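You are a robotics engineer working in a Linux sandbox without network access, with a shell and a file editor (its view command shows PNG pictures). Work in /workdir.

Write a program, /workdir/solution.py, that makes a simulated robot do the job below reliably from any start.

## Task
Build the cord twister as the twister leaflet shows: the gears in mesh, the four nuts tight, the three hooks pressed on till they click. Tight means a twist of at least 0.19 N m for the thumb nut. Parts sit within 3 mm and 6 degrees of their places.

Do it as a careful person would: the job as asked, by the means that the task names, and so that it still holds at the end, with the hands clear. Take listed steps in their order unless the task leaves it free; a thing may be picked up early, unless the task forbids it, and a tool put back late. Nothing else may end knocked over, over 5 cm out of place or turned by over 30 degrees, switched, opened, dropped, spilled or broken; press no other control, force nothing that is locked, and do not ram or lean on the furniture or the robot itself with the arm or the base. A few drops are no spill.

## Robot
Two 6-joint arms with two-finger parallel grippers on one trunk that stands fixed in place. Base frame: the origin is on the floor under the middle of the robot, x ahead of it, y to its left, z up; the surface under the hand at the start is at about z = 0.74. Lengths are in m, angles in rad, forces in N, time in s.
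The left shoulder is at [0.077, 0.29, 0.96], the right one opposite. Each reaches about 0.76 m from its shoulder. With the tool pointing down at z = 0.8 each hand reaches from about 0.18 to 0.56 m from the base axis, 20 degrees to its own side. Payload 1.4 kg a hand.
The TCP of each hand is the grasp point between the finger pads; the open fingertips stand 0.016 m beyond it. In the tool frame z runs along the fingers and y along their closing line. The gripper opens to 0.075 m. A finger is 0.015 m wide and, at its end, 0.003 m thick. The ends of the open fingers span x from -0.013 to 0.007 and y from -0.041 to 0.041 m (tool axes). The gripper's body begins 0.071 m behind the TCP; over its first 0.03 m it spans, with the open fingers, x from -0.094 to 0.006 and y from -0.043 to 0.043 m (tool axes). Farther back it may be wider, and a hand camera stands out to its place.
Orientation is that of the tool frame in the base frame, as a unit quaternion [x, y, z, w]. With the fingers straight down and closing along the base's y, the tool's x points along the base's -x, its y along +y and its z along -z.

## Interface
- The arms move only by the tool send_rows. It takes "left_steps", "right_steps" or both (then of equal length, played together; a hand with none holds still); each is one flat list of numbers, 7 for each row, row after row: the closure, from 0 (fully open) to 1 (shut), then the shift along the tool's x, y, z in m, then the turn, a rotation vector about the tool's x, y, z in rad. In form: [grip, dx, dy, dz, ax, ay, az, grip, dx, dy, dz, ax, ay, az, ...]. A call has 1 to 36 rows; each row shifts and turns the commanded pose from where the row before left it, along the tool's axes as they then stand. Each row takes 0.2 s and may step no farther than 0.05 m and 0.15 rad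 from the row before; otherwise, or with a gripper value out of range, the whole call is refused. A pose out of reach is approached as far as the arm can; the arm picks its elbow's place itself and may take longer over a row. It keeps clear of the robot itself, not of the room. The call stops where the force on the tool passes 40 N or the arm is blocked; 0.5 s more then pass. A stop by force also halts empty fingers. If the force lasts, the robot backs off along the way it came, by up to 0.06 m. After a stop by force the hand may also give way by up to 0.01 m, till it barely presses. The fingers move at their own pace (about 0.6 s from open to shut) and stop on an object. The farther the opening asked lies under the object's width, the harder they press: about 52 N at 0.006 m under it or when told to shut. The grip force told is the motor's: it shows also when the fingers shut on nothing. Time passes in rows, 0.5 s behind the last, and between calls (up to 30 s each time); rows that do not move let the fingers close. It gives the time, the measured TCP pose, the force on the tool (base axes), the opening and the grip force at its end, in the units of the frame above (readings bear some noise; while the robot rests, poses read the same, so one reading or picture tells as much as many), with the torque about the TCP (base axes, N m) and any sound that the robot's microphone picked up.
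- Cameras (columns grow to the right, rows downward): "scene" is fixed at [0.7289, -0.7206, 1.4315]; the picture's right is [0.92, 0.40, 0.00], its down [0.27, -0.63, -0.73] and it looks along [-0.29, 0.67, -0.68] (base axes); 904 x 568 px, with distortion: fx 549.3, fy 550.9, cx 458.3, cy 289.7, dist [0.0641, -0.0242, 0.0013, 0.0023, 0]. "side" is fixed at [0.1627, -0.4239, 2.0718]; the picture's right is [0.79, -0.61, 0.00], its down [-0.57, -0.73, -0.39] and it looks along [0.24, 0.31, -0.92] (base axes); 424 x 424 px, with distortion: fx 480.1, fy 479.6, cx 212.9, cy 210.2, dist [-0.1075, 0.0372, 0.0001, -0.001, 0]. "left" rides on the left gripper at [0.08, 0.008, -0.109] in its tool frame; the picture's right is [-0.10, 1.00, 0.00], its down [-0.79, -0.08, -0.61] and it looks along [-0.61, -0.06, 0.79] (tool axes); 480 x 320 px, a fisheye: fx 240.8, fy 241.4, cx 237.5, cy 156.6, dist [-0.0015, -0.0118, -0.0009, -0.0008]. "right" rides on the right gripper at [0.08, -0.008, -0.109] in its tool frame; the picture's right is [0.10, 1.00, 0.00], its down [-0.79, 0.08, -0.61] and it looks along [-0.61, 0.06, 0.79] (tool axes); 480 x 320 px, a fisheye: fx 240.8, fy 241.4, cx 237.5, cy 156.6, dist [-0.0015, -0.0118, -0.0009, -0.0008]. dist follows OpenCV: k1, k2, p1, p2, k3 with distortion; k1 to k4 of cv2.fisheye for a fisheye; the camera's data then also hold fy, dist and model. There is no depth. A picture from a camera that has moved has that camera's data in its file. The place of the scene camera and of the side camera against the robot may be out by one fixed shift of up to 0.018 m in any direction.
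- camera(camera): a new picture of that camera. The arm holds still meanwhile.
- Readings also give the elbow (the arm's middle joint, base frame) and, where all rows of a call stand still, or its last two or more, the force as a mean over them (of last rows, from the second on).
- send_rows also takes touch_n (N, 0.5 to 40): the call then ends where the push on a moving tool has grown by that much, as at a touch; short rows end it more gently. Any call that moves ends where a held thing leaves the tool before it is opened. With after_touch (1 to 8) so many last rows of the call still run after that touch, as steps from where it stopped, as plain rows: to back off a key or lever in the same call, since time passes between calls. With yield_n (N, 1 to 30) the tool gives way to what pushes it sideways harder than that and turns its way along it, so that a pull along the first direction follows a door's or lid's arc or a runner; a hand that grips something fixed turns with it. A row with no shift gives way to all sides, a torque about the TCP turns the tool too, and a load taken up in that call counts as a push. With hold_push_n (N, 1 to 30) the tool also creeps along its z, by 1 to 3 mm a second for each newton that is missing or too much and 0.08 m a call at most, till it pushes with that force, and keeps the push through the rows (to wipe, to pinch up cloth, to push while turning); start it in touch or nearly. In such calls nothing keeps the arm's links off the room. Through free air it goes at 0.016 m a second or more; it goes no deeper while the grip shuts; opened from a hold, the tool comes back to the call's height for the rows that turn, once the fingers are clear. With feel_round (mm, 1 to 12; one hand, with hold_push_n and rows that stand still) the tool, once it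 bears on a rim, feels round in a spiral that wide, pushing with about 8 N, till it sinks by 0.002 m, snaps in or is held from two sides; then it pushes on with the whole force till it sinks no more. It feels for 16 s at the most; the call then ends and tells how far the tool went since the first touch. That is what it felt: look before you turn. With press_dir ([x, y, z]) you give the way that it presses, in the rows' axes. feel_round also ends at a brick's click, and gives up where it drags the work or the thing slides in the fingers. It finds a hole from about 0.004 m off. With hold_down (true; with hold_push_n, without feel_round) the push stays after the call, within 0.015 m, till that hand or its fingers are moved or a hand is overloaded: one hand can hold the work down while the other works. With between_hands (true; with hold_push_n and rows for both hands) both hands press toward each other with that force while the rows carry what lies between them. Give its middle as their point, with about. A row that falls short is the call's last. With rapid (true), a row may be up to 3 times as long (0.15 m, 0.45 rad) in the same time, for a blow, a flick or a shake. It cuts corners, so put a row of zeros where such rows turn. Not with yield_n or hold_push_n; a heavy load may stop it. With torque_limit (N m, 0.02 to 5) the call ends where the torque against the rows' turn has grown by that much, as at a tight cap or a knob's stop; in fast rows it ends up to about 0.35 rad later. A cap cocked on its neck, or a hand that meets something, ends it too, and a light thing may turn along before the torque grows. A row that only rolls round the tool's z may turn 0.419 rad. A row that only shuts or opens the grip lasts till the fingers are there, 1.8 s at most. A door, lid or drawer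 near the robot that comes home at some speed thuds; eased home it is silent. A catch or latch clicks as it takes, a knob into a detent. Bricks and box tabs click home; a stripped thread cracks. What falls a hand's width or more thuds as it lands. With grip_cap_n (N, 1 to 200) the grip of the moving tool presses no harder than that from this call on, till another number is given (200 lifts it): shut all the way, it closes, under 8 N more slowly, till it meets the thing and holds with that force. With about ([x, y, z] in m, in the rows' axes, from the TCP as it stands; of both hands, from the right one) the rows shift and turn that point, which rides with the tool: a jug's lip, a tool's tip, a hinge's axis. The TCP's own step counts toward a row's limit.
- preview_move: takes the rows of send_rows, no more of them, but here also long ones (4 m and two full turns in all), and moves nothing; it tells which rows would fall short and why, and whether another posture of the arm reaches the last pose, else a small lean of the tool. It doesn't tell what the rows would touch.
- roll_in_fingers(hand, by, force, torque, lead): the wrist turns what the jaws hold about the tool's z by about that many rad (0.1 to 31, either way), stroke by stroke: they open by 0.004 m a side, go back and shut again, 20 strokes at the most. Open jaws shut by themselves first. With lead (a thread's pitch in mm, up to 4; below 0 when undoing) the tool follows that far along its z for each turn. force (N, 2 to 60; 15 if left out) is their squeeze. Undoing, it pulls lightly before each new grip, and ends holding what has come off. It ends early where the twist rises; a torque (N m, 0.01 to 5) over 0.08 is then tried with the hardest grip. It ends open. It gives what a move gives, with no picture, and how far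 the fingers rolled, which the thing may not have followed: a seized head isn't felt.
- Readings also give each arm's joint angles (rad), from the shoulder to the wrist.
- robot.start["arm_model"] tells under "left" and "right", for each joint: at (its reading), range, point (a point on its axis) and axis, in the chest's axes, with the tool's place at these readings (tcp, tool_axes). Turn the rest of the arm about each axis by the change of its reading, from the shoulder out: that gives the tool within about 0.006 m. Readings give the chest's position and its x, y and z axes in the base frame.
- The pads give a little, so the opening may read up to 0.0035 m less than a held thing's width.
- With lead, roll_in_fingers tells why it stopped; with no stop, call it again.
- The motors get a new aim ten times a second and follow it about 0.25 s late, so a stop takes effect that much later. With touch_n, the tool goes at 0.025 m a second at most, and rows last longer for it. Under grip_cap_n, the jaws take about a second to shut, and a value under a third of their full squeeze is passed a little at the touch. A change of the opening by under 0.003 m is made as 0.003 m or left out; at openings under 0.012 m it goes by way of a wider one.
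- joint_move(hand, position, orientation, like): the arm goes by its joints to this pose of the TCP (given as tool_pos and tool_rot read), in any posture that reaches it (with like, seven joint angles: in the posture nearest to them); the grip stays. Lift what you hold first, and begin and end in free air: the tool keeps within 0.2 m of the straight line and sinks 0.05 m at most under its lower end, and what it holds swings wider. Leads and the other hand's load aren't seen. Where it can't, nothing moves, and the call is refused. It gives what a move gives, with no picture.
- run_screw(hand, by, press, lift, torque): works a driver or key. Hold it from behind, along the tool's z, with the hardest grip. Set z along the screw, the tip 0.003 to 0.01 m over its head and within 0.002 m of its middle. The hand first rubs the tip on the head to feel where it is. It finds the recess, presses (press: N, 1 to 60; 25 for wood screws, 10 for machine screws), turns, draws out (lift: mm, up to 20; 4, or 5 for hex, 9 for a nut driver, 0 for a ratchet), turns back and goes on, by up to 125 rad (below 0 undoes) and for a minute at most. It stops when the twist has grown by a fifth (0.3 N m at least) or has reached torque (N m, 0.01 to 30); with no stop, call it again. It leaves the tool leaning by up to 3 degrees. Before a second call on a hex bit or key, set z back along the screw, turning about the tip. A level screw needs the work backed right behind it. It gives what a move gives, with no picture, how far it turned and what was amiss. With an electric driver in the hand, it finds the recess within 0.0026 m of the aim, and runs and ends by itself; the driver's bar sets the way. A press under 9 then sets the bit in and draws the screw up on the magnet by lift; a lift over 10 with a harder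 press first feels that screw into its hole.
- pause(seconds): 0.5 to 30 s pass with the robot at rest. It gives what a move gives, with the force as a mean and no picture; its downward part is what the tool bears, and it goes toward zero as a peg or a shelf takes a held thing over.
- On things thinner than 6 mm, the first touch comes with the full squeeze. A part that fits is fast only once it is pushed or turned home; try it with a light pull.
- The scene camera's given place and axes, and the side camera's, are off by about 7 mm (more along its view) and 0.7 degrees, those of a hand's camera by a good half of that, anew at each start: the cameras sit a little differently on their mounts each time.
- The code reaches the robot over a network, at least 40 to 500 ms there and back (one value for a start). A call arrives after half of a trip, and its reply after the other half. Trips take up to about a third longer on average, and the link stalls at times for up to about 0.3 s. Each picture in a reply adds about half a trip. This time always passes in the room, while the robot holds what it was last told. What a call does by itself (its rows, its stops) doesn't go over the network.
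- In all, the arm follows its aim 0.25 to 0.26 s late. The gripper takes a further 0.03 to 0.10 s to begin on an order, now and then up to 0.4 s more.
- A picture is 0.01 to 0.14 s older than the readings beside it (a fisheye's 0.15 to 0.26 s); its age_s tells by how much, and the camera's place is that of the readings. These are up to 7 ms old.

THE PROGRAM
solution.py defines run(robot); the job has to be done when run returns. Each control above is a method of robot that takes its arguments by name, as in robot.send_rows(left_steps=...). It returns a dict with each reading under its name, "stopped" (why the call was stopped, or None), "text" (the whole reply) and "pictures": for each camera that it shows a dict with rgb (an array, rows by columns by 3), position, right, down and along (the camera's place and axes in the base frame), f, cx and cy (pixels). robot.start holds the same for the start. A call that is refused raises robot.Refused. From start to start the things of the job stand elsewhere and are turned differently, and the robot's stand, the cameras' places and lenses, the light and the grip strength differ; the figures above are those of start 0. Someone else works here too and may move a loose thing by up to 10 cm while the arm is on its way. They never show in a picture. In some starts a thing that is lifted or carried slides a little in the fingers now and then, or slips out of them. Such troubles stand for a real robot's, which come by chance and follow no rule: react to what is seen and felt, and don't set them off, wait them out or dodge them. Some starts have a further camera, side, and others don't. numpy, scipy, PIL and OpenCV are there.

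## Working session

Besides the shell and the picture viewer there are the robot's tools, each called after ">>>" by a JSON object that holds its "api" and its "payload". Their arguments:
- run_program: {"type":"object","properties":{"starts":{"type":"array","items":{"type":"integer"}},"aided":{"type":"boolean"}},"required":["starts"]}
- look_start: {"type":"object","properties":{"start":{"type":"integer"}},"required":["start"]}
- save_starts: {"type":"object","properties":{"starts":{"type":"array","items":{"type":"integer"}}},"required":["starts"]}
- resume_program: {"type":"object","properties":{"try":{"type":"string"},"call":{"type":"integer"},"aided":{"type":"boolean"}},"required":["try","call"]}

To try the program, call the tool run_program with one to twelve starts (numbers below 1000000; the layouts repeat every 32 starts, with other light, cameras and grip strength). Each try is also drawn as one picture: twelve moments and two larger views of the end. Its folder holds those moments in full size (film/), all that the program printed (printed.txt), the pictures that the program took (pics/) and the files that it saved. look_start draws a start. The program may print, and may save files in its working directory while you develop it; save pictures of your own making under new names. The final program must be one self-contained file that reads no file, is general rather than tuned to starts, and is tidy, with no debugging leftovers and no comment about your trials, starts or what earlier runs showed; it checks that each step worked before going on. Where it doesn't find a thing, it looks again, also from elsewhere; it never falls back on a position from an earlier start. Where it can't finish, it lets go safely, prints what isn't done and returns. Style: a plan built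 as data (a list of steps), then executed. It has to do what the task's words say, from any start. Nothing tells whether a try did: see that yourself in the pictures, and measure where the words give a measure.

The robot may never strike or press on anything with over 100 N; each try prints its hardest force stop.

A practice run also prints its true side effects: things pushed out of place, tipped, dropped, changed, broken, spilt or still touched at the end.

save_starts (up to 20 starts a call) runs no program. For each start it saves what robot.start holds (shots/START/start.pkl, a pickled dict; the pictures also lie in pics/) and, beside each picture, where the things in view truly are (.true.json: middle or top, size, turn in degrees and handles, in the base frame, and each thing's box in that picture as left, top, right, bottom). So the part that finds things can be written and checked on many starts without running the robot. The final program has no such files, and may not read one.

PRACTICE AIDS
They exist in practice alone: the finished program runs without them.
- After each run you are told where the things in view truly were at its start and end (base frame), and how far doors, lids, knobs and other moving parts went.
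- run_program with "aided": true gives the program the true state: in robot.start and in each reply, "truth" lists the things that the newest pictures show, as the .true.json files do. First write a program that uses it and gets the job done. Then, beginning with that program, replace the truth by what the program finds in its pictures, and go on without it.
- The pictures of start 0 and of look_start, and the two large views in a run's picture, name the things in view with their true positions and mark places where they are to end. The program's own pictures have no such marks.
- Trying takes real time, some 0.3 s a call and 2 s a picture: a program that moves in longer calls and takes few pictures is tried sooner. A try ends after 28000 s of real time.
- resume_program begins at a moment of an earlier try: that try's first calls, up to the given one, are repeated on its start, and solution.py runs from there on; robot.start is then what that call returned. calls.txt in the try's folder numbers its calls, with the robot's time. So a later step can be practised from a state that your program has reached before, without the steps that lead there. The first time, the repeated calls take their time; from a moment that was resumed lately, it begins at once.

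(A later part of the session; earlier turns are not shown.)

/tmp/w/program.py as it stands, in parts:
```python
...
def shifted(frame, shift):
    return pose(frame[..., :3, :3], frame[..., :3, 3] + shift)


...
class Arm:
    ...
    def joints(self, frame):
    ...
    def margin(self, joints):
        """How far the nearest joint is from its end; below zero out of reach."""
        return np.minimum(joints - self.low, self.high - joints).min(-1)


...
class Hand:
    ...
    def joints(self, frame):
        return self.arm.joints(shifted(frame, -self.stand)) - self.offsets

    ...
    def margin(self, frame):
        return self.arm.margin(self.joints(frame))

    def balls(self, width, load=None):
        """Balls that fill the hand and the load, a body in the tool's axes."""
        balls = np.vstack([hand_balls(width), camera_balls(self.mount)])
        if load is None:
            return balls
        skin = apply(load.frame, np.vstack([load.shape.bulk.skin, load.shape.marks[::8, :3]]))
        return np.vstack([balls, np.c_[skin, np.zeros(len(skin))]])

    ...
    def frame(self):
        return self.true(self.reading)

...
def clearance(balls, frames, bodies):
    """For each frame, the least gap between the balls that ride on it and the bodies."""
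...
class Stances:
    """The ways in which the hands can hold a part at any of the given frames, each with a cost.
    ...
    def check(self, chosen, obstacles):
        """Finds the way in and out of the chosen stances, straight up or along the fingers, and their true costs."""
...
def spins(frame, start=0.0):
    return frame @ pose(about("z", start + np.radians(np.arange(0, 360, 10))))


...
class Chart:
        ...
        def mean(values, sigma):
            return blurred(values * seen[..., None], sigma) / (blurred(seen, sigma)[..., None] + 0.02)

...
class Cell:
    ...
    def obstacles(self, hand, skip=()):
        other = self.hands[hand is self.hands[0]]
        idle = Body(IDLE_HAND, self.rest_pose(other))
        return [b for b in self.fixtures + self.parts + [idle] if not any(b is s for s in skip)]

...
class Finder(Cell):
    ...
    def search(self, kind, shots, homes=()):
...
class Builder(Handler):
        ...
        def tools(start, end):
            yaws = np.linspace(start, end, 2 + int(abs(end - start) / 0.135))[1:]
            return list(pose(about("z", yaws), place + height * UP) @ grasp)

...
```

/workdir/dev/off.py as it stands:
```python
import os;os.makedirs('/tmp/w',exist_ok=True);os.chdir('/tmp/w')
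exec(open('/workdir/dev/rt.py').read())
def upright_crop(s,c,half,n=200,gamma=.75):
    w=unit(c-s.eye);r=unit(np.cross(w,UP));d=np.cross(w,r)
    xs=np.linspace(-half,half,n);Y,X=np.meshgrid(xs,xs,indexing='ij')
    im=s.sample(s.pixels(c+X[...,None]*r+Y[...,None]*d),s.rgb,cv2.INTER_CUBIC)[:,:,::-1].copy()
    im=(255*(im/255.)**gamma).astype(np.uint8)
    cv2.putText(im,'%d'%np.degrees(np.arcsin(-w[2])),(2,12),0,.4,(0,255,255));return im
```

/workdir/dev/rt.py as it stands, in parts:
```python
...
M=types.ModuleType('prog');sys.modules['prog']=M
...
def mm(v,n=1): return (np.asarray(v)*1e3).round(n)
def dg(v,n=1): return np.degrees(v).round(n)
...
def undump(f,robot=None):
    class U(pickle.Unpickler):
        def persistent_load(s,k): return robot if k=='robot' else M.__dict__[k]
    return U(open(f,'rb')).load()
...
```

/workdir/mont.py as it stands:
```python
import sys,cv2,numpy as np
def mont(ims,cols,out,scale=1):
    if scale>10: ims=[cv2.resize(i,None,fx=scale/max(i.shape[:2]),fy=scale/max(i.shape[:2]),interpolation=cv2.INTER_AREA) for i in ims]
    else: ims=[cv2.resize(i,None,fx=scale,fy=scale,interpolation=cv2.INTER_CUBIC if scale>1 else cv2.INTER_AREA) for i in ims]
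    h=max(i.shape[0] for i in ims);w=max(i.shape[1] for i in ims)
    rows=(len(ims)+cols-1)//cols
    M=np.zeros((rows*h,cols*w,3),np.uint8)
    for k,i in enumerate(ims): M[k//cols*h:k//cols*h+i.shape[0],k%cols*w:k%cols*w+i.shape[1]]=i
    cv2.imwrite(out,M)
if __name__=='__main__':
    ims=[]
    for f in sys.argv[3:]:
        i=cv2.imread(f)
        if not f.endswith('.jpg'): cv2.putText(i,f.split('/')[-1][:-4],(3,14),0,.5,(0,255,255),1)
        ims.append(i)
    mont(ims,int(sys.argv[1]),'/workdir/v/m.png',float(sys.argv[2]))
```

```bash
cd /workdir; for s in 0 9; do echo == $s; grep -n -E "checkpoint|!!!|PLAN|LINED|SLID|JIGGLE" runs/029_start$s/log.txt | grep -v -E "None$" | cut -c1-150 | awk '{ if ($0 ~ /JIGGLE/) printf "j"; else print}' | head -64; done
```

```text
== 0
1:== checkpoint 0 call 0 find the base real 0 cpu 1
17:!!! find the base: the right hand did not get to its place: out of reach
34:!!! find the base: the right hand did not get to its place: out of reach
92:== checkpoint 1 call 88 find the parts real 92 cpu 4
233:== checkpoint 2 call 210 set the drive gear in real 305 cpu 55
234:  PLAN drive gear at [637. 280. 783.] spots 0 0.4s -> left cost 0.4 w 7 tilt 35>35 final True to [540. -32. 756.]
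245:!!! set the drive gear in: the fingers closed to 0 mm on the drive gear
267:  PLAN drive gear at [631. 240. 772.] spots 0 0.4s -> left cost 1.2 w 7 tilt -2>50 final True to [540. -32. 756.]
274:!!! set the drive gear in: the drive gear is not between the fingers
282:  PLAN drive gear at [650. 244. 771.] spots 0 0.2s -> left cost 1.4 w 7 tilt 25>75 final True to [540. -32. 756.]
307:  LINED [ 0.3  0.  41.3]mm [ 0.1 -0.6 -0.3]deg
jjj327:  SLID False [11.4 -6.3 17.8]mm [-4.5 -6.3  0.6]deg rest 0.0
343:  LINED [-0.6 -0.5 41. ]mm [-0.1 -0.1  0. ]deg
jjj361:  SLID False [10.9 -9.1 18.6]mm [-4.  -5.3  0.8]deg rest 0.0
375:  LINED [ 0.7  1.4 40.8]mm [-0.1 -0.   0. ]deg
jjj391:  SLID False [ 5.7 -3.7 20.3]mm [-2.3 -2.4  0.2]deg rest 0.0
393:!!! set the drive gear in: the drive gear does not go into its place
488:!!! set the drive gear in: a drive gear is nowhere to be seen
522:  PLAN drive gear at [477. 234. 774.] spots 2 1.2s -> left cost 3.6 w 54 tilt -2>55 final False to [415. 254. 762.]
550:  PLAN drive gear at [436. 272. 771.] spots 0 0.5s -> left cost 0.4 w 7 tilt -4>50 final True to [540. -32. 756.]
577:  LINED [ 0.2 -0.3 40.9]mm [-0.  -0.   0.1]deg
j592:  SLID True [ 1.5 -1.4 -0.1]mm [-0.6 -1.1  0.1]deg rest 0.0
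597:== checkpoint 3 call 505 mesh small gear 1 real 733 cpu 108
598:  PLAN small gear at [512. 143. 800.] spots 0 0.1s -> right cost 0.3 w 7 tilt 40>40 final True to [580. -32. 778.]
629:  LINED [-0.3  0.  18.1]mm [-0.1 -0.1 -0.4]deg
j642:  SLID True [ 0.2 -0.7 -0.1]mm [-0.2  0.1 -0.2]deg rest 0.0
647:== checkpoint 4 call 540 mesh small gear 2 real 779 cpu 110
648:  PLAN small gear at [453. 143. 800.] spots 0 0.1s -> left cost 0.1 w 7 tilt 25>25 final True to [519.   3. 778.]
677:  LINED [ 0.1 -0.3 18.9]mm [ 0.1 -0.   0.1]deg
686:  SLID True [-0.3 -0.2  1.3]mm [-0.  -0.1 -0.1]deg rest 0.0
691:== checkpoint 5 call 570 mesh small gear 3 real 814 cpu 113
692:  PLAN small gear at [391. 142. 800.] spots 0 0.1s -> right cost 0.1 w 7 tilt 25>25 final True to [519. -67. 778.]
723:  LINED [ 0.1  0.  19.2]mm [0.2 0.  0.1]deg
jjj740:  SLID False [16.2  4.8  5.7]mm [ 1.3 -4.1 -1.2]deg rest 0.0
750:  LINED [ 0.9  0.8 20.3]mm [ 0.2 -0.1 -0. ]deg
759:  SLID True [-0.8  0.2  1.3]mm [-0.1  0.2 -0.2]deg rest 0.0
764:== checkpoint 6 call 621 slide spacer 1 on real 900 cpu 117
765:  PLAN spacer at [ 678. -105.  758.] spots 0 0.3s -> right cost 0.4 w 16 tilt 40>40 final True to [597.  26. 778.]
790:  LINED [-0.   0.5 61.4]mm [ 0.  -0.   0.1]deg
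jjj816:  SLID True [10.3  9.5 -0.8]mm [ 2.6 -3.4  0.3]deg rest 0.0
827:!!! slide spacer 1 on: the spacer is not in its place
833:  PLAN spacer at [609.  45. 796.] spots 0 1.0s -> right cost 0.4 w 16 tilt 45>45 final True to [597.  26. 778.]
846:!!! slide spacer 1 on: the right hand finds no free way
849:!!! slide spacer 1 on: the right hand finds no free way
852:!!! slide spacer 1 on: the right hand finds no free way
855:!!! slide spacer 1 on: the right hand finds no free way
858:!!! slide spacer 1 on: the right hand finds no free way
859:== checkpoint 6e call 684
862:!!! clear: the right hand finds no free way
865:!!! clear: the right hand finds no free way
868:!!! clear: the right hand finds no free way
871:!!! clear: the right hand finds no free way
874:!!! clear: the right hand finds no free way
877:!!! clear: the right hand finds no free way
== 9
1:== checkpoint 0 call 0 find the base real 0 cpu 1
59:== checkpoint 1 call 57 find the parts real 64 cpu 4
172:== checkpoint 2 call 152 set the drive gear in real 251 cpu 51
173:  PLAN drive gear at [670. 215. 783.] spots 0 0.3s -> left cost 0.4 w 7 tilt 40>40 final True to [549. -39. 756.]
187:!!! set the drive gear in: the left hand finds no free way
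214:  PLAN drive gear at [516. 248. 774.] spots 3 1.1s -> left cost 3.6 w 54 tilt 32>-25 final False to [349. -85. 762.]
242:  PLAN drive gear at [371. -66. 774.] spots 3 1.9s -> right cost 3.5 w 54 tilt 27>-30 final False to [ 439. -240.  762.]
285:  PLAN drive gear at [ 460. -228.  771.] spots 0 0.5s -> right cost 0.4 w 7 tilt -9>45 final True to [549. -39. 756.]
313:  LINED [ 0.7  0.3 42.9]mm [ 0.2 -0.  -0.1]deg
326:  SLID True [ 1.5  0.2 -0.1]mm [ 0.2 -0.4 -0.3]deg rest 0.0
331:== checkpoint 3 call 279 mesh small gear 1 real 428 cpu 76
332:  PLAN small gear at [523. 137. 800.] spots 0 0.1s -> right cost 0.3 w 7 tilt 40>40 final True to [589. -39. 778.]
362:  LINED [ 0.3 -0.4 18.8]mm [ 0.1  0.  -0. ]deg
j374:  SLID True [-0.3 -0.9  1.8]mm [-0.3 -0.3 -0.5]deg rest 0.0
379:== checkpoint 4 call 312 mesh small gear 2 real 468 cpu 78
380:  PLAN small gear at [463. 137. 800.] spots 0 0.1s -> left cost 0.2 w 7 tilt 30>30 final True to [529.  -3. 778.]
409:  LINED [-0.3 -0.2 18.5]mm [-0.2 -0.1 -0.3]deg
419:  SLID True [ 0.4 -0.3  1. ]mm [ 0.1  0.1 -0.2]deg rest 0.0
424:== checkpoint 5 call 343 mesh small gear 3 real 504 cpu 81
425:  PLAN small gear at [403. 138. 800.] spots 0 0.2s -> right cost 0.1 w 7 tilt 25>25 final True to [528. -74. 778.]
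456:  LINED [ 0.6  0.  19.7]mm [-0.2 -0.2  0.2]deg
466:  SLID True [-0.8 -0.2  1.2]mm [-0.2 -0.2  0.3]deg rest 0.0
471:== checkpoint 6 call 376 slide spacer 1 on real 549 cpu 84
472:  PLAN spacer at [ 479. -142.  766.] spots 0 0.3s -> right cost 0.3 w 16 tilt 40>40 final True to [607.  19. 778.]
498:  LINED [-0.   1.  61.3]mm [ 0.1 -0.2  0.2]deg
515:  SLID True [ 1.9  0.4 -0.1]mm [ 0.3 -0.3  0. ]deg rest 0.0
520:== checkpoint 7 call 413 slide spacer 2 on real 599 cpu 86
521:  PLAN spacer at [373.  73. 766.] spots 0 0.3s -> right cost 0.1 w 16 tilt 25>25 final True to [607. -97. 778.]
550:  LINED [-0.2 -0.3 61.8]mm [ 0.   0.1 -0.1]deg
jj574:  SLID True [15.7  6.1  0.1]mm [ 1.8 -4.6  0.5]deg rest 0.0
586:!!! slide spacer 2 on: the spacer is not in its place
601:  PLAN spacer at [616. -95. 796.] spots 0 0.3s -> right cost 0.2 w 16 tilt 30>30 final True to [607. -97. 778.]
602:!!! slide spacer 2 on: the right hand finds no free way
612:  PLAN spacer at [616. -95. 796.] spots 0 0.3s -> right cost 0.2 w 16 tilt 30>30 final True to [607. -97. 778.]
640:  LINED [ 0.6  0.2 62.3]mm [ 0.2 -0.2 -0.2]deg
jj663:  SLID True [20.   5.3 -3.4]mm [ 2.1 -5.7  0. ]deg rest 0.0
668:!!! slide spacer 2 on: the right hand finds no free way
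669:!!! slide spacer 2 on: the right hand finds no free way
670:!!! slide spacer 2 on: the right hand finds no free way
671:!!! slide spacer 2 on: the right hand finds no free way
672:== checkpoint 7e call 522
674:!!! clear: the right hand finds no free way
675:!!! clear: the right hand finds no free way
676:!!! clear: the right hand finds no free way
677:!!! clear: the right hand finds no free way
678:!!! clear: the right hand finds no free way
679:!!! clear: the right hand finds no free way
```

```bash
cd /workdir; python - <<'E'
import re,glob,numpy as np
for f in sorted(glob.glob('runs/029_start*/log.txt')):
    out={'l':[],'r':[]}
    L=open(f).read().split('\n')
    for i,l in enumerate(L):
        m=re.search(r'send_rows (\w) (\d+) .*F=\[(.*?)\] T=\[(.*?)\]',l)
        if m and 'camera' in L[i+1]: out[m[1]].append([float(x) for x in (m[3]+','+m[4]).split(',')])
    for k,v in out.items():
        v=np.array(v);print(f[5:16],k,len(v),'mean',v.mean(0).round(2),'sd',v.std(0).round(2),'max',abs(v).max(0).round(1))
E
sed -n 790,817p runs/029_start0/log.txt | cut -c1-130; sed -n 307,327p runs/029_start0/log.txt | cut -c1-130
```

```text
029_start0/ l 118 mean [-0.22  0.17  0.02 -0.   -0.   -0.  ] sd [1.28 0.78 0.96 0.03 0.02 0.02] max [4.3 2.9 7.8 0.2 0.1 0.1]
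029_start0/ r 84 mean [ 0.05 -0.03 -0.05  0.   -0.   -0.  ] sd [1.21 0.86 0.55 0.02 0.05 0.02] max [2.9 2.5 1.2 0.1 0.3 0.1]
029_start10 l 35 mean [-0.01 -0.15 -0.08 -0.    0.    0.01] sd [1.22 0.75 0.45 0.02 0.02 0.02] max [2.7 1.5 1.  0.1 0.  0.1]
029_start10 r 32 mean [-0.34 -0.06 -0.15 -0.01  0.    0.  ] sd [1.11 0.54 0.5  0.02 0.02 0.02] max [2.8 1.5 1.4 0.  0.  0. ]
029_start13 l 86 mean [-0.09 -0.09 -0.14  0.   -0.    0.  ] sd [1.44 0.74 0.61 0.02 0.03 0.02] max [3.5 1.9 1.6 0.1 0.2 0. ]
029_start13 r 40 mean [-0.31 -0.18 -0.16  0.   -0.   -0.  ] sd [1.11 0.85 0.49 0.02 0.03 0.02] max [2.5 2.5 1.5 0.1 0.1 0. ]
029_start16 l 6 mean [-0.48 -0.03  0.43  0.    0.01 -0.01] sd [0.65 0.41 0.24 0.02 0.02 0.02] max [1.6 0.6 0.8 0.  0.  0. ]
  LINED [-0.   0.5 61.4]mm [ 0.  -0.   0.1]deg
#639 t=1054.3 send_rows r 3  p=[589.7  32.3 873.2] F=[-0.6, -1.1, -0.7] T=[-0.01, -0.01, -0.02] w=14.6 g=52.0 
#640 t=1055.5 send_rows r 3  p=[589.9  33.3 871.1] F=[-0.4, -1.0, 0.3] T=[0.01, 0.0, -0.02] w=14.6 g=51.8 
#641 t=1056.7 send_rows r 3  p=[589.4  33.4 868.4] F=[0.3, 0.2, 0.5] T=[-0.02, -0.02, 0.0] w=14.6 g=51.8 
#642 t=1057.8 send_rows r 3  p=[590.2  34.  867.9] F=[0.3, 1.0, 3.6] T=[-0.06, 0.06, 0.0] w=14.6 g=51.5 
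  JIGGLE 1.2
#643 t=1061.6 send_rows r 16  p=[592.2  35.1 868.9] F=[0.8, 0.7, 2.3] T=[-0.03, 0.04, 0.04] w=14.6 g=52.3 
#644 t=1062.8 send_rows r 3  p=[592.6  35.8 868.1] F=[0.1, 0.6, 3.3] T=[0.01, 0.02, 0.03] w=14.6 g=51.9 
#645 t=1063.9 send_rows r 3  p=[593.9  36.6 867.8] F=[-0.2, -0.4, 4.8] T=[-0.04, 0.06, 0.04] w=14.6 g=52.1 
  JIGGLE 2.2
#646 t=1067.7 send_rows r 16  p=[595.4  37.1 864. ] F=[2.3, 2.0, 0.4] T=[0.03, -0.04, 0.01] w=14.6 g=51.5 
#647 t=1068.9 send_rows r 3  p=[594.9  38.1 862.8] F=[1.7, 0.8, -0.2] T=[0.03, -0.01, 0.04] w=14.6 g=51.4 
#648 t=1070.0 send_rows r 3  p=[594.8  38.7 859.3] F=[0.3, 0.0, 0.4] T=[0.03, -0.05, 0.08] w=14.6 g=52.0 
#649 t=1071.6 send_rows r 5  p=[595.4  39.4 854. ] F=[1.6, 1.4, 1.3] T=[0.0, -0.01, -0.01] w=14.6 g=51.8 
#650 t=1073.2 send_rows r 5  p=[596.6  39.4 847.2] F=[1.6, 1.7, 1.0] T=[0.03, 0.02, 0.04] w=14.6 g=51.9 
#651 t=1074.8 send_rows r 5  p=[598.   39.5 841.1] F=[0.1, 0.1, 1.5] T=[-0.01, -0.03, 0.01] w=14.6 g=51.9 
#652 t=1076.3 send_rows r 5  p=[598.8  39.9 835. ] F=[-0.6, 1.6, 2.0] T=[-0.06, -0.01, 0.01] w=14.6 g=51.8 
  JIGGLE 3.2
#653 t=1080.1 send_rows r 16  p=[597.4  41.3 831. ] F=[3.4, 2.9, 0.7] T=[-0.02, 0.0, 0.05] w=14.6 g=51.5 
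#654 t=1081.7 send_rows r 5  p=[597.5  41.3 826. ] F=[3.1, 3.3, 1.7] T=[-0.05, 0.06, 0.05] w=14.6 g=52.3 
#655 t=1083.3 send_rows r 5  p=[597.3  41.2 819.2] F=[3.9, 2.6, 1.1] T=[-0.06, 0.01, 0.02] w=14.6 g=52.1 
#656 t=1084.5 send_rows r 3  p=[597.5  41.4 815.3] F=[0.5, 1.6, 1.8] T=[-0.02, 0.0, 0.0] w=14.6 g=52.2 
#657 t=1085.6 send_rows r 3  p=[597.6  41.4 813.1] F=[-1.2, -0.7, 4.4] T=[0.0, -0.02, 0.02] w=14.6 g=52.2 
#658 t=1086.8 send_rows r 3  p=[597.5  41.3 812. ] F=[-2.6, -0.6, 7.3] T=[-0.01, 0.05, 0.04] w=14.6 g=52.3 
#659 t=1088.0 send_rows r 3  p=[599.1  41.9 811.4] F=[-4.3, -1.6, 8.4] T=[-0.04, 0.12, 0.01] w=14.6 g=52.0 
#660 t=1089.0 send_rows r 2  p=[599.5  42.  813.1] F=[-0.5, 1.3, 5.1] T=[0.04, 0.01, 0.03] w=14.6 g=51.5 
  SLID True [10.3  9.5 -0.8]mm [ 2.6 -3.4  0.3]deg rest 0.0
#661 t=1090.3 send_rows r 2  p=[594.9  37.7 806.2] F=[-0.3, 0.5, 3.6] T=[0.0, 0.0, 0.03] w=26.5 g=0.1 
  LINED [ 0.3  0.  41.3]mm [ 0.1 -0.6 -0.3]deg
#265 t=468.8 send_rows l 3  p=[542.7 -31.7 859. ] F=[-0.1, 0.5, -0.6] T=[-0.01, 0.03, 0.05] w=6.8 g=52.3 
#266 t=470.0 send_rows l 3  p=[543.2 -31.2 855.6] F=[0.7, 0.6, -0.1] T=[0.03, 0.01, -0.02] w=6.8 g=52.2 
#267 t=471.2 send_rows l 3  p=[543.  -31.4 853.8] F=[0.3, -0.1, 0.5] T=[0.04, 0.05, -0.03] w=6.8 g=51.8 
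#268 t=472.3 send_rows l 3  p=[544.  -31.5 853.2] F=[-2.2, 0.2, 2.2] T=[-0.01, 0.05, 0.04] w=6.8 g=51.8 
  JIGGLE 1.2
#269 t=476.1 send_rows l 16  p=[545.  -32.9 853.7] F=[0.9, 0.0, 0.8] T=[0.02, -0.02, 0.01] w=6.8 g=52.5 
#270 t=477.3 send_rows l 3  p=[545.3 -33.9 853.2] F=[-1.0, -0.1, 1.8] T=[0.03, 0.05, -0.02] w=6.8 g=52.0 
#271 t=478.5 send_rows l 3  p=[546.1 -34.  852.7] F=[-0.1, 0.7, 2.0] T=[0.04, -0.01, 0.0] w=6.8 g=52.0 
  JIGGLE 2.2
#272 t=482.4 send_rows l 16  p=[547.5 -34.9 853.5] F=[0.8, -0.6, 0.8] T=[-0.02, -0.05, 0.01] w=6.8 g=52.5 
#273 t=483.5 send_rows l 3  p=[548.5 -34.6 852. ] F=[2.0, -0.8, 1.6] T=[0.02, -0.1, -0.01] w=6.8 g=52.0 
#274 t=484.9 send_rows l 3  p=[548.4 -34.9 848.3] F=[1.8, -1.5, 1.0] T=[-0.06, -0.18, 0.02] w=6.8 g=51.7 
#275 t=486.1 send_rows l 3  p=[548.2 -34.9 846.6] F=[2.9, -2.0, 0.0] T=[-0.11, -0.17, 0.01] w=6.8 g=51.6 
#276 t=487.4 send_rows l 4  p=[548.1 -35.9 840.3] F=[-1.2, 0.8, 4.1] T=[0.05, 0.08, -0.02] w=6.8 g=51.7 
#277 t=488.8 send_rows l 4  p=[550.7 -36.2 839.4] F=[-1.3, 1.1, 5.3] T=[0.03, 0.04, 0.01] w=6.8 g=52.2 
  JIGGLE 3.2
#278 t=492.6 send_rows l 16  p=[551.5 -36.9 839.8] F=[1.1, -1.3, 4.3] T=[-0.03, -0.04, -0.01] w=6.8 g=52.2 
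#279 t=493.9 send_rows l 4  p=[552.7 -38.3 838.5] F=[-2.2, 0.9, 6.6] T=[0.03, -0.02, 0.04] w=6.8 g=52.4 
#280 t=495.3 send_rows l 4  p=[554.9 -38.7 837.5] F=[-0.9, 0.2, 7.6] T=[0.0, -0.02, 0.01] w=6.8 g=52.0 
  SLID False [11.4 -6.3 17.8]mm [-4.5 -6.3  0.6]deg rest 0.0<stdin>:9: RuntimeWarning: Mean of empty slice.
numpy/_core/_methods.py:144: RuntimeWarning: invalid value encountered in scalar divide
  ret = ret.dtype.type(ret / rcount)
numpy/_core/_methods.py:222: RuntimeWarning: Degrees of freedom <= 0 for slice
  ret = _var(a, axis=axis, dtype=dtype, out=out, ddof=ddof,
numpy/_core/_methods.py:180: RuntimeWarning: invalid value encountered in divide
  arrmean = um.true_divide(arrmean, div, out=arrmean,
numpy/_core/_methods.py:214: RuntimeWarning: invalid value encountered in scalar divide
  ret = ret.dtype.type(ret / rcount)
Traceback (most recent call last):
  File "<stdin>", line 9, in <module>
ValueError: zero-size array to reduction operation maximum which has no identity
```

```bash
cd /workdir; ls runs | grep -E "^0(1[5-9]|20|21)"; cat dev/x1.py | cut -c1-220; tail -60 runs/020_start*/log.txt | cut -c1-150 | grep -v -E "^#.*camera" | head -70
```

```text
015_start5
016_start5
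017_start5
018_start5
019_start5
020_start5
021_start1
021_start19
021_start24
021_start26
021_start27
021_start28
021_start3
021_start30
def descend(hand,seat,heights,tag=''):
    for h in heights:
        tgt=shifted(seat,h*MM*UP);d=tgt[2,3]-hand.aim[2,3]
        hand.go([shifted(hand.aim,d*UP)],rest=2,stride=.004)
        say('   ',tag,'h',h,'at',pdiff(hand.frame,seat))
def truth(cell,name,near):
    cell.robot.camera(camera='scene')
    T=[t for t in cell.robot.last_truth if t['name']==name] if isinstance(cell.robot.last_truth,list) else [t for t in cell.robot.last_truth['things'] if t['name']==name]
    t=min(T,key=lambda t:np.linalg.norm(np.array(t['centre'])-near));say('      TRUE',t['centre'],t['yaw'],t['tilt'])
def put(cell,k,g,mouth,hs):
    G=seat_frame(cell,*g)
    p=min((p for p in cell.parts if p.kind is k and not p.fitted),key=lambda p:np.linalg.norm(p.middle-G[:3,3])+(k is THUMB_NUT)*(1-p.frame[2,2]))
    m=plan_move(cell.hands,p,[(G,0)],[],lambda h:cell.obstacles(h,[p]));hand=m.hand
    say('=====',k.name,hand.side,m.cost,'width',m.width,'tilt',dg(np.arctan2(-m.pick[2,0],-m.pick[2,2])))
    cell.pick(p,m)
    tool=carried(m.put,m.put@hand.load.frame,m.goal,k.teeth*p.meshes)
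    cell.travel(hand,shifted(tool,(mouth+12)*MM*UP),rest=3)
    seat=cell.line_up(hand,m.goal,tool,(mouth+8)*MM)
    descend(hand,seat,hs)
    cell.inspect(hand)
    return p,m,hand,seat,G
def search(sh,s,c,rots,doubt,keep=6):
    out=[]
    for R in rots:
        b=Body(sh,pose(R,c-R@sh.middle),doubt);F=s.slide(b);_,px,n,_=s.outline(Body(sh,F))
        if len(px)>8: out.append((s.agreement(px,n).mean(),b,F))
    out.sort(key=lambda o:-o[0]);res=[]
    for _,b,F in out[:keep]:
        f=fit(b,[s],start=F);res.append((s.match(f)[0],f))
    return max(res,key=lambda r:r[0]) if res else (0,None)
def touch(cell,hand,point,tilt):
    A=tool_axes(heading(point-hand.arm.root),tilt);tips=np.array([(x,0,z) for z,a,b,_ in FINGER_CUTS for x in(a,b)])*MM@A.T
    low=tips[tips[:,2].argmin()];T=pose(A,point-low)
    if hand.margin(T)<.02: say('no reach');return
    hand.gap=0.004;cell.travel(hand,shifted(T,.02*UP));hand.go([shifted(T,.008*UP)],rest=1);o=[]
    for h in range(6,-11,-2):
        hand.go([shifted(T,h*MM*UP)],rest=2);o.append(f'{h}:{(hand.frame[2,3]-T[2,3])*1e3:.1f}({hand.force[2]:.0f})')
    say('TOUCH',hand.side,dg(tilt),mm(point),' '.join(o));hand.go([shifted(T,.02*UP)])
KJ=np.array([200,550,200,12,12,12.])
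def yield_step(hand,point,force):
    q=hand.joints(hand.frame);local=apply(inverse(hand.frame),point)
    _,J=jacobian(lambda s:apply(hand.frame_at(q+s),local),np.zeros(6))
    return -(J.T@force)/KJ
#557 t=928.8 send_rows l 4  p=[416.6  87.1 834.1] F=[1.0, -0.7, -0.1] T=[0.01, 0.02, -0.01] w=16.6 g=54.1 
     h 14 at [-0.3  0.3 11.7]mm [ 0.3  0.7 -0.2]deg
#558 t=930.2 send_rows l 3  p=[417.4  86.1 833.2] F=[-1.6, 0.7, 1.3] T=[0.03, 0.0, -0.02] w=16.6 g=55.1 
     h 11 at [ 0.4 -0.7 10.9]mm [ 0.   0.3 -0.3]deg
#559 t=931.7 send_rows l 3  p=[417.6  84.9 833.1] F=[-1.8, 1.4, 3.5] T=[0.0, 0.0, -0.01] w=16.6 g=54.0 
     h 9 at [ 0.6 -1.9 10.8]mm [-0.2 -0.  -0.4]deg
#560 t=933.1 send_rows l 3  p=[417.9  86.  833.1] F=[-0.1, 0.7, 0.4] T=[-0.04, -0.02, 0.01] w=16.6 g=54.0 
    F 3 at [ 0.9 -0.8 10.8]mm [-0.1 -0.2 -0.2]deg aim [-2.   0.2  6.8]mm [ 0.3  0.9 -0.1]deg
#561 t=934.8 send_rows l 4  p=[414.   87.4 827.1] F=[2.8, -1.7, 0.0] T=[0.0, -0.01, -0.01] w=16.6 g=54.1 
    F 4 at [-2.8  0.5  4.6]mm [ 0.5  1.3 -0.7]deg aim [-10.5   3.9  -6.7]mm [ 1.9  4.1 -0.6]deg
#562 t=936.2 send_rows l 3  p=[413.2  87.2 826.5] F=[3.7, -2.5, 2.5] T=[-0.04, -0.02, -0.01] w=16.6 g=53.9 
    F 5 at [-3.7  0.4  4.1]mm [ 0.   0.5 -0.7]deg aim [-12.4   4.4 -11. ]mm [ 2.   4.1 -0.5]deg
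#563 t=937.8 send_rows l 3  p=[413.8  86.1 825.8] F=[1.1, 1.0, 2.1] T=[-0.03, -0.07, 0.0] w=16.6 g=53.9 
    F 6 at [-3.1 -0.7  3.4]mm [-0.   0.6 -0.6]deg aim [-8.9  2.5 -7.1]mm [ 1.3  2.8 -0.2]deg
#564 t=939.5 send_rows l 4  p=[415.3  89.2 824.6] F=[1.0, -2.0, 5.2] T=[-0.03, -0.03, -0.01] w=16.6 g=53.9 
    F 7 at [-1.6  2.4  2.2]mm [0.2 0.5 0.3]deg aim [-11.8  10.5 -17.2]mm [3.3 4.3 1.2]deg
#565 t=941.1 send_rows l 4  p=[413.6  85.8 824.4] F=[1.7, -1.0, 4.3] T=[-0.01, -0.08, 0.04] w=16.6 g=54.2 
    F 8 at [-3.4 -1.   2. ]mm [-0.2  0.3 -0.8]deg aim [-15.    2.7 -16.7]mm [ 1.9  4.5 -1.3]deg
#566 t=942.5 send_rows l 3  p=[413.9  87.2 824.1] F=[2.4, -0.6, 3.5] T=[-0.07, -0.11, 0.01] w=16.6 g=54.4 
    F 9 at [-3.1  0.4  1.7]mm [-0.2 -0.  -0.4]deg aim [-17.    7.5 -23.3]mm [ 3.3  5.5 -0.3]deg
#567 t=944.2 send_rows l 4  p=[413.2  87.9 822.8] F=[1.9, -1.3, 6.4] T=[-0.07, -0.08, -0.01] w=16.6 g=54.1 
    F 10 at [-3.7  1.1  0.4]mm [ 0.3  0.5 -0.3]deg aim [-23.3  13.1 -34.6]mm [5.1 8.1 0. ]deg
#568 t=945.6 send_rows l 3  p=[413.7  86.9 821.2] F=[-0.5, 0.1, 10.4] T=[-0.04, -0.08, 0.01] w=16.6 g=54.5 
    F 12 at [-3.2  0.1 -1.2]mm [ 0.2  0.4 -0.4]deg aim [-27.4  14.3 -41. ]mm [ 5.6  9.3 -0.3]deg
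#569 t=947.1 send_rows l 3  p=[414.7  88.2 820.4] F=[-0.5, -0.5, 10.7] T=[-0.05, -0.08, -0.01] w=16.6 g=54.0 
    F 14 at [-2.3  1.4 -2. ]mm [ 0.1  0.1 -0.3]deg aim [-30.9  16.7 -46.7]mm [ 6.2 10.4 -0.3]deg
#570 t=949.0 send_rows l 4  p=[413.5  87.6 818.2] F=[-1.2, 1.9, 14.6] T=[-0.07, -0.09, 0.07] w=16.6 g=53.8 heard: snap
    F 16 at [-3.4  0.8 -4.2]mm [ 0.1  0.4 -0.6]deg aim [-41.6  18.  -57.4]mm [ 7.1 13.5 -1.4]deg
#571 t=950.4 send_rows l 3  p=[412.1  88.4 816.6] F=[-2.5, 1.5, 16.5] T=[0.03, -0.08, -0.04] w=16.6 g=54.2 
    F 18 at [-4.8  1.6 -5.9]mm [ 0.2  0.7 -0.6]deg aim [-45.5  22.3 -63.7]mm [ 8.1 14.6 -0.8]deg
#572 t=951.8 send_rows l 3  p=[411.1  88.  815. ] F=[-1.5, 1.3, 18.0] T=[-0.03, -0.1, -0.03] w=16.6 g=53.9 
    F 20 at [-5.8  1.2 -7.5]mm [ 0.2  0.5 -0.6]deg aim [-49.6  24.3 -69.3]mm [ 8.6 15.6 -0.7]deg
#573 t=953.3 send_rows l 3  p=[410.8  89.2 813.3] F=[-0.8, 1.0, 18.5] T=[-0.02, -0.07, -0.06] w=16.6 g=54.2 
    F 22 at [-6.2  2.4 -9.2]mm [-0.2  0.2 -0.3]deg aim [-51.6  28.  -73.9]mm [ 9.4 16.2 -0.2]deg
#574 t=954.7 send_rows l 3  p=[410.5  89.5 811.4] F=[-0.9, 0.1, 19.2] T=[-0.04, -0.16, -0.03] w=16.6 g=54.1 
    F 24 at [ -6.4   2.7 -11.1]mm [ 0.2  0.5 -0.1]deg aim [-56.5  31.8 -80.2]mm [10.6 17.7 -0.1]deg
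#575 t=956.4 send_rows l 4  p=[410.8  90.2 810.6] F=[-1.7, 0.7, 21.4] T=[-0.06, -0.21, 0.01] w=16.6 g=53.7 
    F 26 at [ -6.1   3.4 -11.9]mm [ 0.3  0.4 -0.5]deg aim [-64.8  35.4 -88.9]mm [11.6 19.9 -0.6]deg
#576 t=958.0 send_rows l 4  p=[416.8  84.8 822.1] F=[-0.1, 0.6, 2.6] T=[-0.08, -0.01, 0.04] w=16.6 g=54.1 stops so far: 1 | stopped in row 4 (left han
      TRUE [0.419, 0.08, 0.842] -63.0 0
#578 t=959.9 send_rows l 3  p=[416.7  84.7 822. ] F=[0.0, 0.2, 2.4] T=[-0.04, -0.05, -0.01] w=16.6 g=54.0 stops so far: 1
    track0 HOOK sc 0.34 sh 0.23 moved [-0.  -0.   0.1]mm [ 0.1  0.  -0.1]deg sd [0.6 0.2 0.7] at [ 8.7 -0.1 16.2]
#580 t=961.8 send_rows l 2  p=[415.3  85.1 818.8] F=[-0.1, 0.6, 1.1] T=[-0.01, -0.08, -0.01] w=27.6 g=0.0 stops so far: 1
#581 t=964.0 send_rows l 7  p=[410.7  87.1 843.6] F=[0.6, -0.8, -0.3] T=[-0.02, 0.01, -0.03] w=27.6 g=0.1 stops so far: 1
    track1 HOOK sc 0.55 sh 0.59 moved [-0.5  0.3  0.4]mm [ 0.1  0.5 -0.2]deg sd [2.  1.4 0.6] at [424.6  74.  819. ]
   result [ 1.3 -1.6  0.9]mm [ -3.9   2.5 156.8]deg
      TRUE [0.419, 0.08, 0.842] -63.0 0
== checkpoint hook call 583
```

```bash
cd /workdir; grep -E "^JM|joint_mov" runs/030_start13/log.txt | head -4 | cut -c1-200; cat > dev/t36.py <<'E'
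exec(open('/workdir/dev/off.py').read())
for s in (5,10):
    b=undump(f'/workdir/runs/029_start{s}/cp_2.pkl');p=[p for p in b.parts if p.kind is DRIVE][0]
    print(s,mm(p.frame[:3,3]),p.frame[:3,2],'base',mm(b.base.frame[:3,3]))
    st=Stances(b.hands,DRIVE,spins(p.frame),DRIVE.grasps,DRIVE.widths);print('stances',len(st.cost))
    if len(st.cost):
        st.check(np.argsort(st.cost)[:1500],lambda h:b.obstacles(h,[p]));ok=st.checked&np.isfinite(st.cost);print('ok',ok.sum())
        k=np.argsort(st.plain)[0];h=b.hands[st.hand[k]]
        for o in b.obstacles(h,[p]):
            c=clearance(h.balls(st.widths[k]+.01),st.tools[k][None],[o])[0]
            if c<.01: print(mm(c),mm(o.middle),[n for n,v in M.__dict__.items() if v is o.shape])
        print(mm(st.tools[k][:3,3]),dg(h.joints(st.tools[k])),h.margin(shifted(st.tools[k],HOVER*UP)))
E
python dev/t36.py; grep -E "IDENT.*drive" runs/029_start*/log.txt | cut -c1-190
```

```text
#232 t=488.6 joint_mov l 0 {'hand': 'left', 'position': [0.585, 0.116, 0.847], 'orientation': [0.187, 0.955, -0.064, 0.223]} p=[584.2 115.4 847. ] F=[0.2, -0.6, -0.3] T=[0.01, -0.01, 0.0] w=6.5 g=51.7
JM [-0.9 -0.8  0. ]mm [-0.1  0.1 -0.1]deg
#250 t=530.4 joint_mov l 0 {'hand': 'left', 'position': [0.586, 0.114, 0.848], 'orientation': [0.188, 0.954, -0.065, 0.223]} p=[585.8 114.1 848.4] F=[2.6, -1.0, 0.4] T=[0.0, 0.0, 0.0] w=6.5 g=51.8 
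JM [-0.2 -0.4  0.7]mm [-0.2  0.  -0.2]deg
5 [544.  393.3 817.9] [ 0.  0. -1.] base [442.5 111.2 777.9]
stances 3734
ok 1500
[542.5 392.9 785.6] [11.1 62.6 53.7 56.3  0.7 -4.2] 0.34475835828918056
10 [373.   49.2 817.9] [-0.  0. -1.] base [549.8  13.4 777.9]
stances 9425
ok 1500
[373.   49.2 785.7] [-40.1  47.1  83.1  50.    0.8   4.3] 0.5094385420337999
runs/029_start0/log.txt:  IDENT ov[4, 5] drive gear at [650. 287. 767.] asked [640. 283. 778.] sc 0.28 tilt 123.0 head 142.0 3.7s TRUE [-13. -10.  16.] tilt 0 yaw -48.0
runs/029_start0/log.txt:  IDENT ov[34, 35] drive gear at [637. 280. 781.] asked [636. 281. 778.] sc 0.72 tilt 1.0 head -116.0 3.2s TRUE [ 0. -3.  2.] tilt 0 yaw -48.0
runs/029_start0/log.txt:  IDENT ov[38, 39] drive gear at [625. 275. 771.] asked [637. 280. 778.] sc 0.00 tilt 56.0 head 83.0 3.2s TRUE [  7. -39.  -0.] tilt 54 yaw 172.0
runs/029_start0/log.txt:  IDENT ov[40, 41] drive gear at [631. 240. 769.] asked [631. 238. 778.] sc 0.62 tilt 54.0 head -110.0 3.4s TRUE [ 1. -4.  2.] tilt 54 yaw 172.0
runs/029_start0/log.txt:  IDENT ov[44, 45] drive gear at [650. 244. 772.] asked [631. 240. 778.] sc 0.59 tilt 55.0 head -65.0 3.6s TRUE [ 4. -4. -1.] tilt 54 yaw 168.0
runs/029_start0/log.txt:  IDENT ov[62, 63] drive gear at [449. 241. 781.] asked [447. 253. 778.] sc 0.12 tilt 53.0 head -78.0 3.5s TRUE [ 32. -12.  -7.] tilt 133 yaw -78.0
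runs/029_start0/log.txt:  IDENT ov[64, 65] drive gear at [468. 217. 778.] asked [483. 234. 778.] sc 0.24 tilt 51.0 head -101.0 3.6s TRUE [13. 12. -4.] tilt 133 yaw -78.0
runs/029_start0/log.txt:  IDENT ov[66, 67] drive gear at [496. 211. 771.] asked [485. 222. 778.] sc 0.24 tilt 53.0 head -20.0 3.7s TRUE [-15.  18.   3.] tilt 133 yaw -78.0
runs/029_start0/log.txt:  IDENT ov[68, 69] drive gear at [469. 219. 785.] asked [475. 226. 778.] sc 0.24 tilt 55.0 head 23.0 3.7s TRUE [ 12.  10. -11.] tilt 133 yaw -78.0
runs/029_start0/log.txt:  IDENT ov[70, 71] drive gear at [477. 234. 772.] asked [481. 226. 778.] sc 0.33 tilt 134.0 head -33.0 3.6s TRUE [ 4. -5.  2.] tilt 133 yaw -78.0
runs/029_start0/log.txt:  IDENT ov[75, 76] drive gear at [436. 272. 772.] asked [448. 257. 778.] sc 0.51 tilt 55.0 head 24.0 3.4s TRUE [ 2. -5. -1.] tilt 54 yaw -178.0
runs/029_start10/log.txt:  IDENT ov[4, 5] drive gear at [373.  49. 789.] asked [374.  49. 778.] sc 0.65 tilt 179.0 head 144.0 3.5s TRUE [-9. -1. -6.] tilt 0 yaw 148.0
runs/029_start13/log.txt:  IDENT ov[4, 5] drive gear at [587. 450. 759.] asked [591. 433. 778.] sc 0.24 tilt 107.0 head 83.0 3.4s TRUE [  7. -27.  24.] tilt 0 yaw 25.0
runs/029_start13/log.txt:  IDENT ov[34, 35] drive gear at [586. 432. 783.] asked [591. 433. 778.] sc 0.68 tilt 1.0 head -79.0 3.1s TRUE [ 8. -9.  0.] tilt 0 yaw 25.0
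runs/029_start5/log.txt:  IDENT ov[4, 5] drive gear at [544. 393. 791.] asked [548. 393. 778.] sc 0.68 tilt 180.0 head 16.0 3.2s TRUE [-5.  2. -8.] tilt 0 yaw 103.0
runs/029_start9/log.txt:  IDENT ov[4, 5] drive gear at [670. 215. 779.] asked [668. 219. 778.] sc 0.74 tilt 0.0 head -86.0 3.5s TRUE [-12.   6.   4.] tilt 0 yaw -180.0
runs/029_start9/log.txt:  IDENT ov[38, 39] drive gear at [516. 248. 773.] asked [519. 246. 778.] sc 0.53 tilt 126.0 head -123.0 3.3s TRUE [-12.  -2.  -2.] tilt 54 yaw -122.0
runs/029_start9/log.txt:  IDENT ov[43, 44] drive gear at [371. -66. 775.] asked [374. -63. 778.] sc 0.60 tilt 133.0 head -141.0 3.4s TRUE [-7.  4. -1.] tilt 133 yaw -137.0
runs/029_start9/log.txt:  IDENT ov[48, 49] drive gear at [ 436. -207.  770.] asked [ 432. -208.  778.] sc 0.00 tilt 61.0 head -19.0 3.3s TRUE [ 18. -17.   1.] tilt 54 yaw -43.0
runs/029_start9/log.txt:  IDENT ov[50, 51] drive gear at [ 460. -228.  771.] asked [ 460. -226.  778.] sc 0.56 tilt 54.0 head 49.0 3.2s TRUE [-6.  4.  0.] tilt 54 yaw -43.0
```

```bash
cd /workdir; grep -E "IDENT" runs/029_start*/log.txt | grep -v -E "drive" | sed -e 's/runs.029_start//' -e 's/.log.txt: *IDENT//' -e 's/asked \[[^]]*\]//' | awk '{s=0; for(i=1;i<=NF;i++) if($i=="sc") s=$(i+1); if (s<0.5 || $0 ~ /hook/) print}' | cut -c1-130
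```

```text
0 ov[28, 29] hook at [517. 194. 753.]  sc 0.64 tilt 90.0 head 59.0 1.6s TRUE [ 1. -2.  3.] tilt 90 yaw -30.0
0 ov[30, 31] hook at [360. 292. 746.]  sc 0.55 tilt 90.0 head -83.0 1.3s TRUE [ 3. -3.  4.] tilt 87 yaw 6.0
0 ov[32, 33] hook at [351. 200. 753.]  sc 0.54 tilt 89.0 head -157.0 1.4s TRUE [ 1. -4.  3.] tilt 90 yaw 113.0
10 ov[28, 29] hook at [616. 224. 753.]  sc 0.68 tilt 89.0 head -136.0 1.7s TRUE [-11.   3.   3.] tilt 90 yaw 133.0
10 ov[30, 31] hook at [601. 297. 757.]  sc 0.49 tilt 96.0 head 129.0 1.6s TRUE [-9.  1. -1.] tilt 90 yaw 41.0
10 ov[32, 33] hook at [546. 262. 755.]  sc 0.58 tilt 90.0 head -9.0 1.7s TRUE [-7. -0.  1.] tilt 90 yaw -100.0
13 ov[28, 29] hook at [367. 456. 747.]  sc 0.54 tilt 89.0 head -107.0 1.3s TRUE [ 10. -10.   3.] tilt 88 yaw -18.0
13 ov[30, 31] hook at [338. 391. 754.]  sc 0.58 tilt 90.0 head 53.0 1.4s TRUE [ 9. -4.  2.] tilt 90 yaw -35.0
13 ov[32, 33] hook at [575. 378. 754.]  sc 0.48 tilt 90.0 head -5.0 1.5s TRUE [ 9. -9.  2.] tilt 90 yaw -97.0
13 ov[56, 57] small gear at [585. 148. 805.]  sc 0.35 tilt 129.0 head -180.0 2.9s TRUE [ 21. -44.  -5.] tilt 38 yaw -106.0
13 ov[70, 71] small gear at [584. 140. 806.]  sc 0.35 tilt 131.0 head -179.0 3.3s TRUE [ 21. -38.  -6.] tilt 38 yaw -106.0
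5 ov[18, 19] thumb nut at [229. 128. 749.]  sc 0.36 tilt 50.0 head -176.0 1.6s TRUE [-0.  4.  2.] tilt 54 yaw 63.0
5 ov[28, 29] hook at [286. 354. 754.]  sc 0.44 tilt 88.0 head 50.0 1.8s TRUE [-2.  1.  2.] tilt 90 yaw -38.0
5 ov[30, 31] hook at [278. 396. 754.]  sc 0.51 tilt 90.0 head 114.0 1.6s TRUE [-4.  0.  2.] tilt 90 yaw 25.0
5 ov[32, 33] hook at [259. 215. 756.]  sc 0.53 tilt 90.0 head -154.0 1.7s TRUE [-2.  3. -0.] tilt 90 yaw 117.0
9 ov[28, 29] hook at [382.   5. 758.]  sc 0.49 tilt 89.0 head -64.0 1.9s TRUE [-7.  0. -2.] tilt 90 yaw -152.0
9 ov[30, 31] hook at [433. 192. 754.]  sc 0.51 tilt 87.0 head -94.0 1.7s TRUE [-9.  2.  2.] tilt 90 yaw 178.0
9 ov[32, 33] hook at [433. 193. 756.]  sc 0.54 tilt 89.0 head -91.0 1.9s TRUE [-9.  1.  0.] tilt 90 yaw 178.0
9 ov[108, 109] spacer at [616. -95. 798.]  sc 0.34 tilt 7.0 head -151.0 1.4s TRUE [-2.  8. -1.] tilt 28 yaw 83.0
```

```bash
cd /workdir; sed -n 234,246p runs/029_start0/log.txt | cut -c1-170; sed -n 267,275p runs/029_start0/log.txt | cut -c1-170; sed -n 173,188p runs/029_start9/log.txt | cut -c1-170; cd runs/029_start0/ov; python /workdir/mont.py 4 300 036.jpg 037.jpg 042.jpg 043.jpg
```

```text
  PLAN drive gear at [637. 280. 783.] spots 0 0.4s -> left cost 0.4 w 7 tilt 35>35 final True to [540. -32. 756.]
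#211 t=384.1 send_rows l 17  p=[637.3 273.8 859.4] F=[-1.9, 1.2, 0.1] T=[-0.02, -0.03, 0.01] w=17.9 g=0.0 
#212 camera left
    track36 DRIVE_GEAR sc 0.66 sh 1.00 moved [-0.3  1.1 -1.7]mm [ 0.1 -0.3  0.3]deg sd [1.  0.4 0.7] at [636.3 280.8 746.3]
#213 t=386.6 send_rows l 9  p=[636.2 275.7 822.1] F=[-0.2, 0.6, 0.9] T=[-0.03, 0.02, -0.01] w=17.9 g=0.1 
#214 camera left
    track37 DRIVE_GEAR sc 0.63 sh 1.00 moved [-0.2  1.7 -0. ]mm [-0.  -0.3  0.1]deg sd [0.7 0.3 0.4] at [636.2 282.4 746.2]
#215 t=388.0 send_rows l 3  p=[635.8 277.3 819.9] F=[-1.6, 0.2, -0.9] T=[0.0, -0.03, -0.01] w=17.9 g=0.1 
#216 t=389.2 send_rows l 3  p=[635.3 277.7 818.6] F=[-0.1, 0.2, -0.1] T=[-0.03, 0.0, -0.02] w=17.9 g=0.1 
#217 t=390.5 send_rows l 3  p=[636.1 277.8 818.7] F=[-1.2, -0.1, -0.1] T=[0.0, 0.05, 0.0] w=0.0 g=40.0 
#218 t=391.5 send_rows l 1  p=[635.5 278.1 818. ] F=[0.1, -1.0, 0.4] T=[0.0, -0.04, -0.01] w=16.9 g=0.0 
!!! set the drive gear in: the fingers closed to 0 mm on the drive gear
#219 t=393.7 send_rows l 8  p=[637.5 274.5 854.8] F=[-1.0, 0.0, -0.6] T=[0.02, 0.03, -0.01] w=16.9 g=0.0 
  PLAN drive gear at [631. 240. 772.] spots 0 0.4s -> left cost 1.2 w 7 tilt -2>50 final True to [540. -32. 756.]
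#238 t=428.5 send_rows l 8  p=[625.7 218.  831.7] F=[1.3, -0.5, 0.0] T=[0.04, -0.01, -0.01] w=16.9 g=0.1 
#239 camera left
    track42 DRIVE_GEAR sc 0.58 sh 0.97 moved [-1.6  3.4 -2.7]mm [-0.1 -0.   0.1]deg sd [0.3 0.6 1.5] at [639.  269.8 748.2]
#240 t=431.1 send_rows l 9  p=[641.4 212.7 804.5] F=[1.1, -2.9, 7.8] T=[-0.03, -0.02, 0.05] w=16.6 g=0.1 
#241 camera left
    track43 DRIVE_GEAR sc 0.12 sh 1.00 moved [ 1.1  0.  -0.8]mm [0.  0.1 0. ]deg sd [0.3 0.6 1.3] at [640.1 269.8 747.4]
!!! set the drive gear in: the drive gear is not between the fingers
#242 t=433.4 send_rows l 8  p=[625.4 219.3 826. ] F=[-0.9, 0.5, -0.7] T=[-0.02, -0.01, -0.02] w=16.9 g=0.0 
  PLAN drive gear at [670. 215. 783.] spots 0 0.3s -> left cost 0.4 w 7 tilt 40>40 final True to [549. -39. 756.]
#153 t=313.1 send_rows l 8  p=[656.4 216.9 837.2] F=[1.6, -0.8, 0.7] T=[0.01, 0.02, -0.02] w=17.6 g=0.0 
#154 t=314.6 send_rows l 4  p=[661.5 220.3 843.3] F=[-1.6, 0.3, -0.1] T=[0.0, -0.02, 0.0] w=17.6 g=0.0 
#155 camera left
    track34 DRIVE_GEAR sc 0.69 sh 1.00 moved [ 1.4  2.3 -0.5]mm [0.3 0.1 0.2]deg sd [0.9 0.4 0.6] at [671.9 217.6 747.5]
#156 t=317.4 send_rows l 9  p=[663.8 223.4 812.9] F=[1.0, -0.3, -0.3] T=[-0.02, 0.01, -0.02] w=17.6 g=0.1 
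#157 camera left
    track35 DRIVE_GEAR sc 0.68 sh 1.00 moved [-0.3 -0.6 -0.7]mm [0.1 0.1 0.1]deg sd [0.7 0.3 0.3] at [671.6 217.  746.8]
#158 t=319.0 send_rows l 3  p=[661.2 221.6 807.4] F=[-0.6, 0.9, 0.5] T=[-0.01, -0.02, -0.01] w=17.6 g=0.1 
#159 t=320.3 send_rows l 3  p=[661.1 221.1 806.8] F=[0.9, 0.5, 1.1] T=[-0.05, 0.03, -0.03] w=17.6 g=0.0 
#160 t=321.8 send_rows l 3  p=[661.7 220.2 807.3] F=[-0.1, -0.1, 0.4] T=[-0.02, 0.0, -0.02] w=6.8 g=49.9 
#161 t=324.0 send_rows l 8  p=[658.1 221.2 839. ] F=[0.9, 0.3, -0.5] T=[0.03, 0.0, 0.0] w=6.8 g=49.9 
#162 camera left
  INSPECT ov36 sc 0.69 sh 0.98 moved [3.2 0.1 6.4]mm [-0.7 -1.5 -0.7]deg at [46.9  0.1 65. ]
!!! set the drive gear in: the left hand finds no free way
#163 camera left
```

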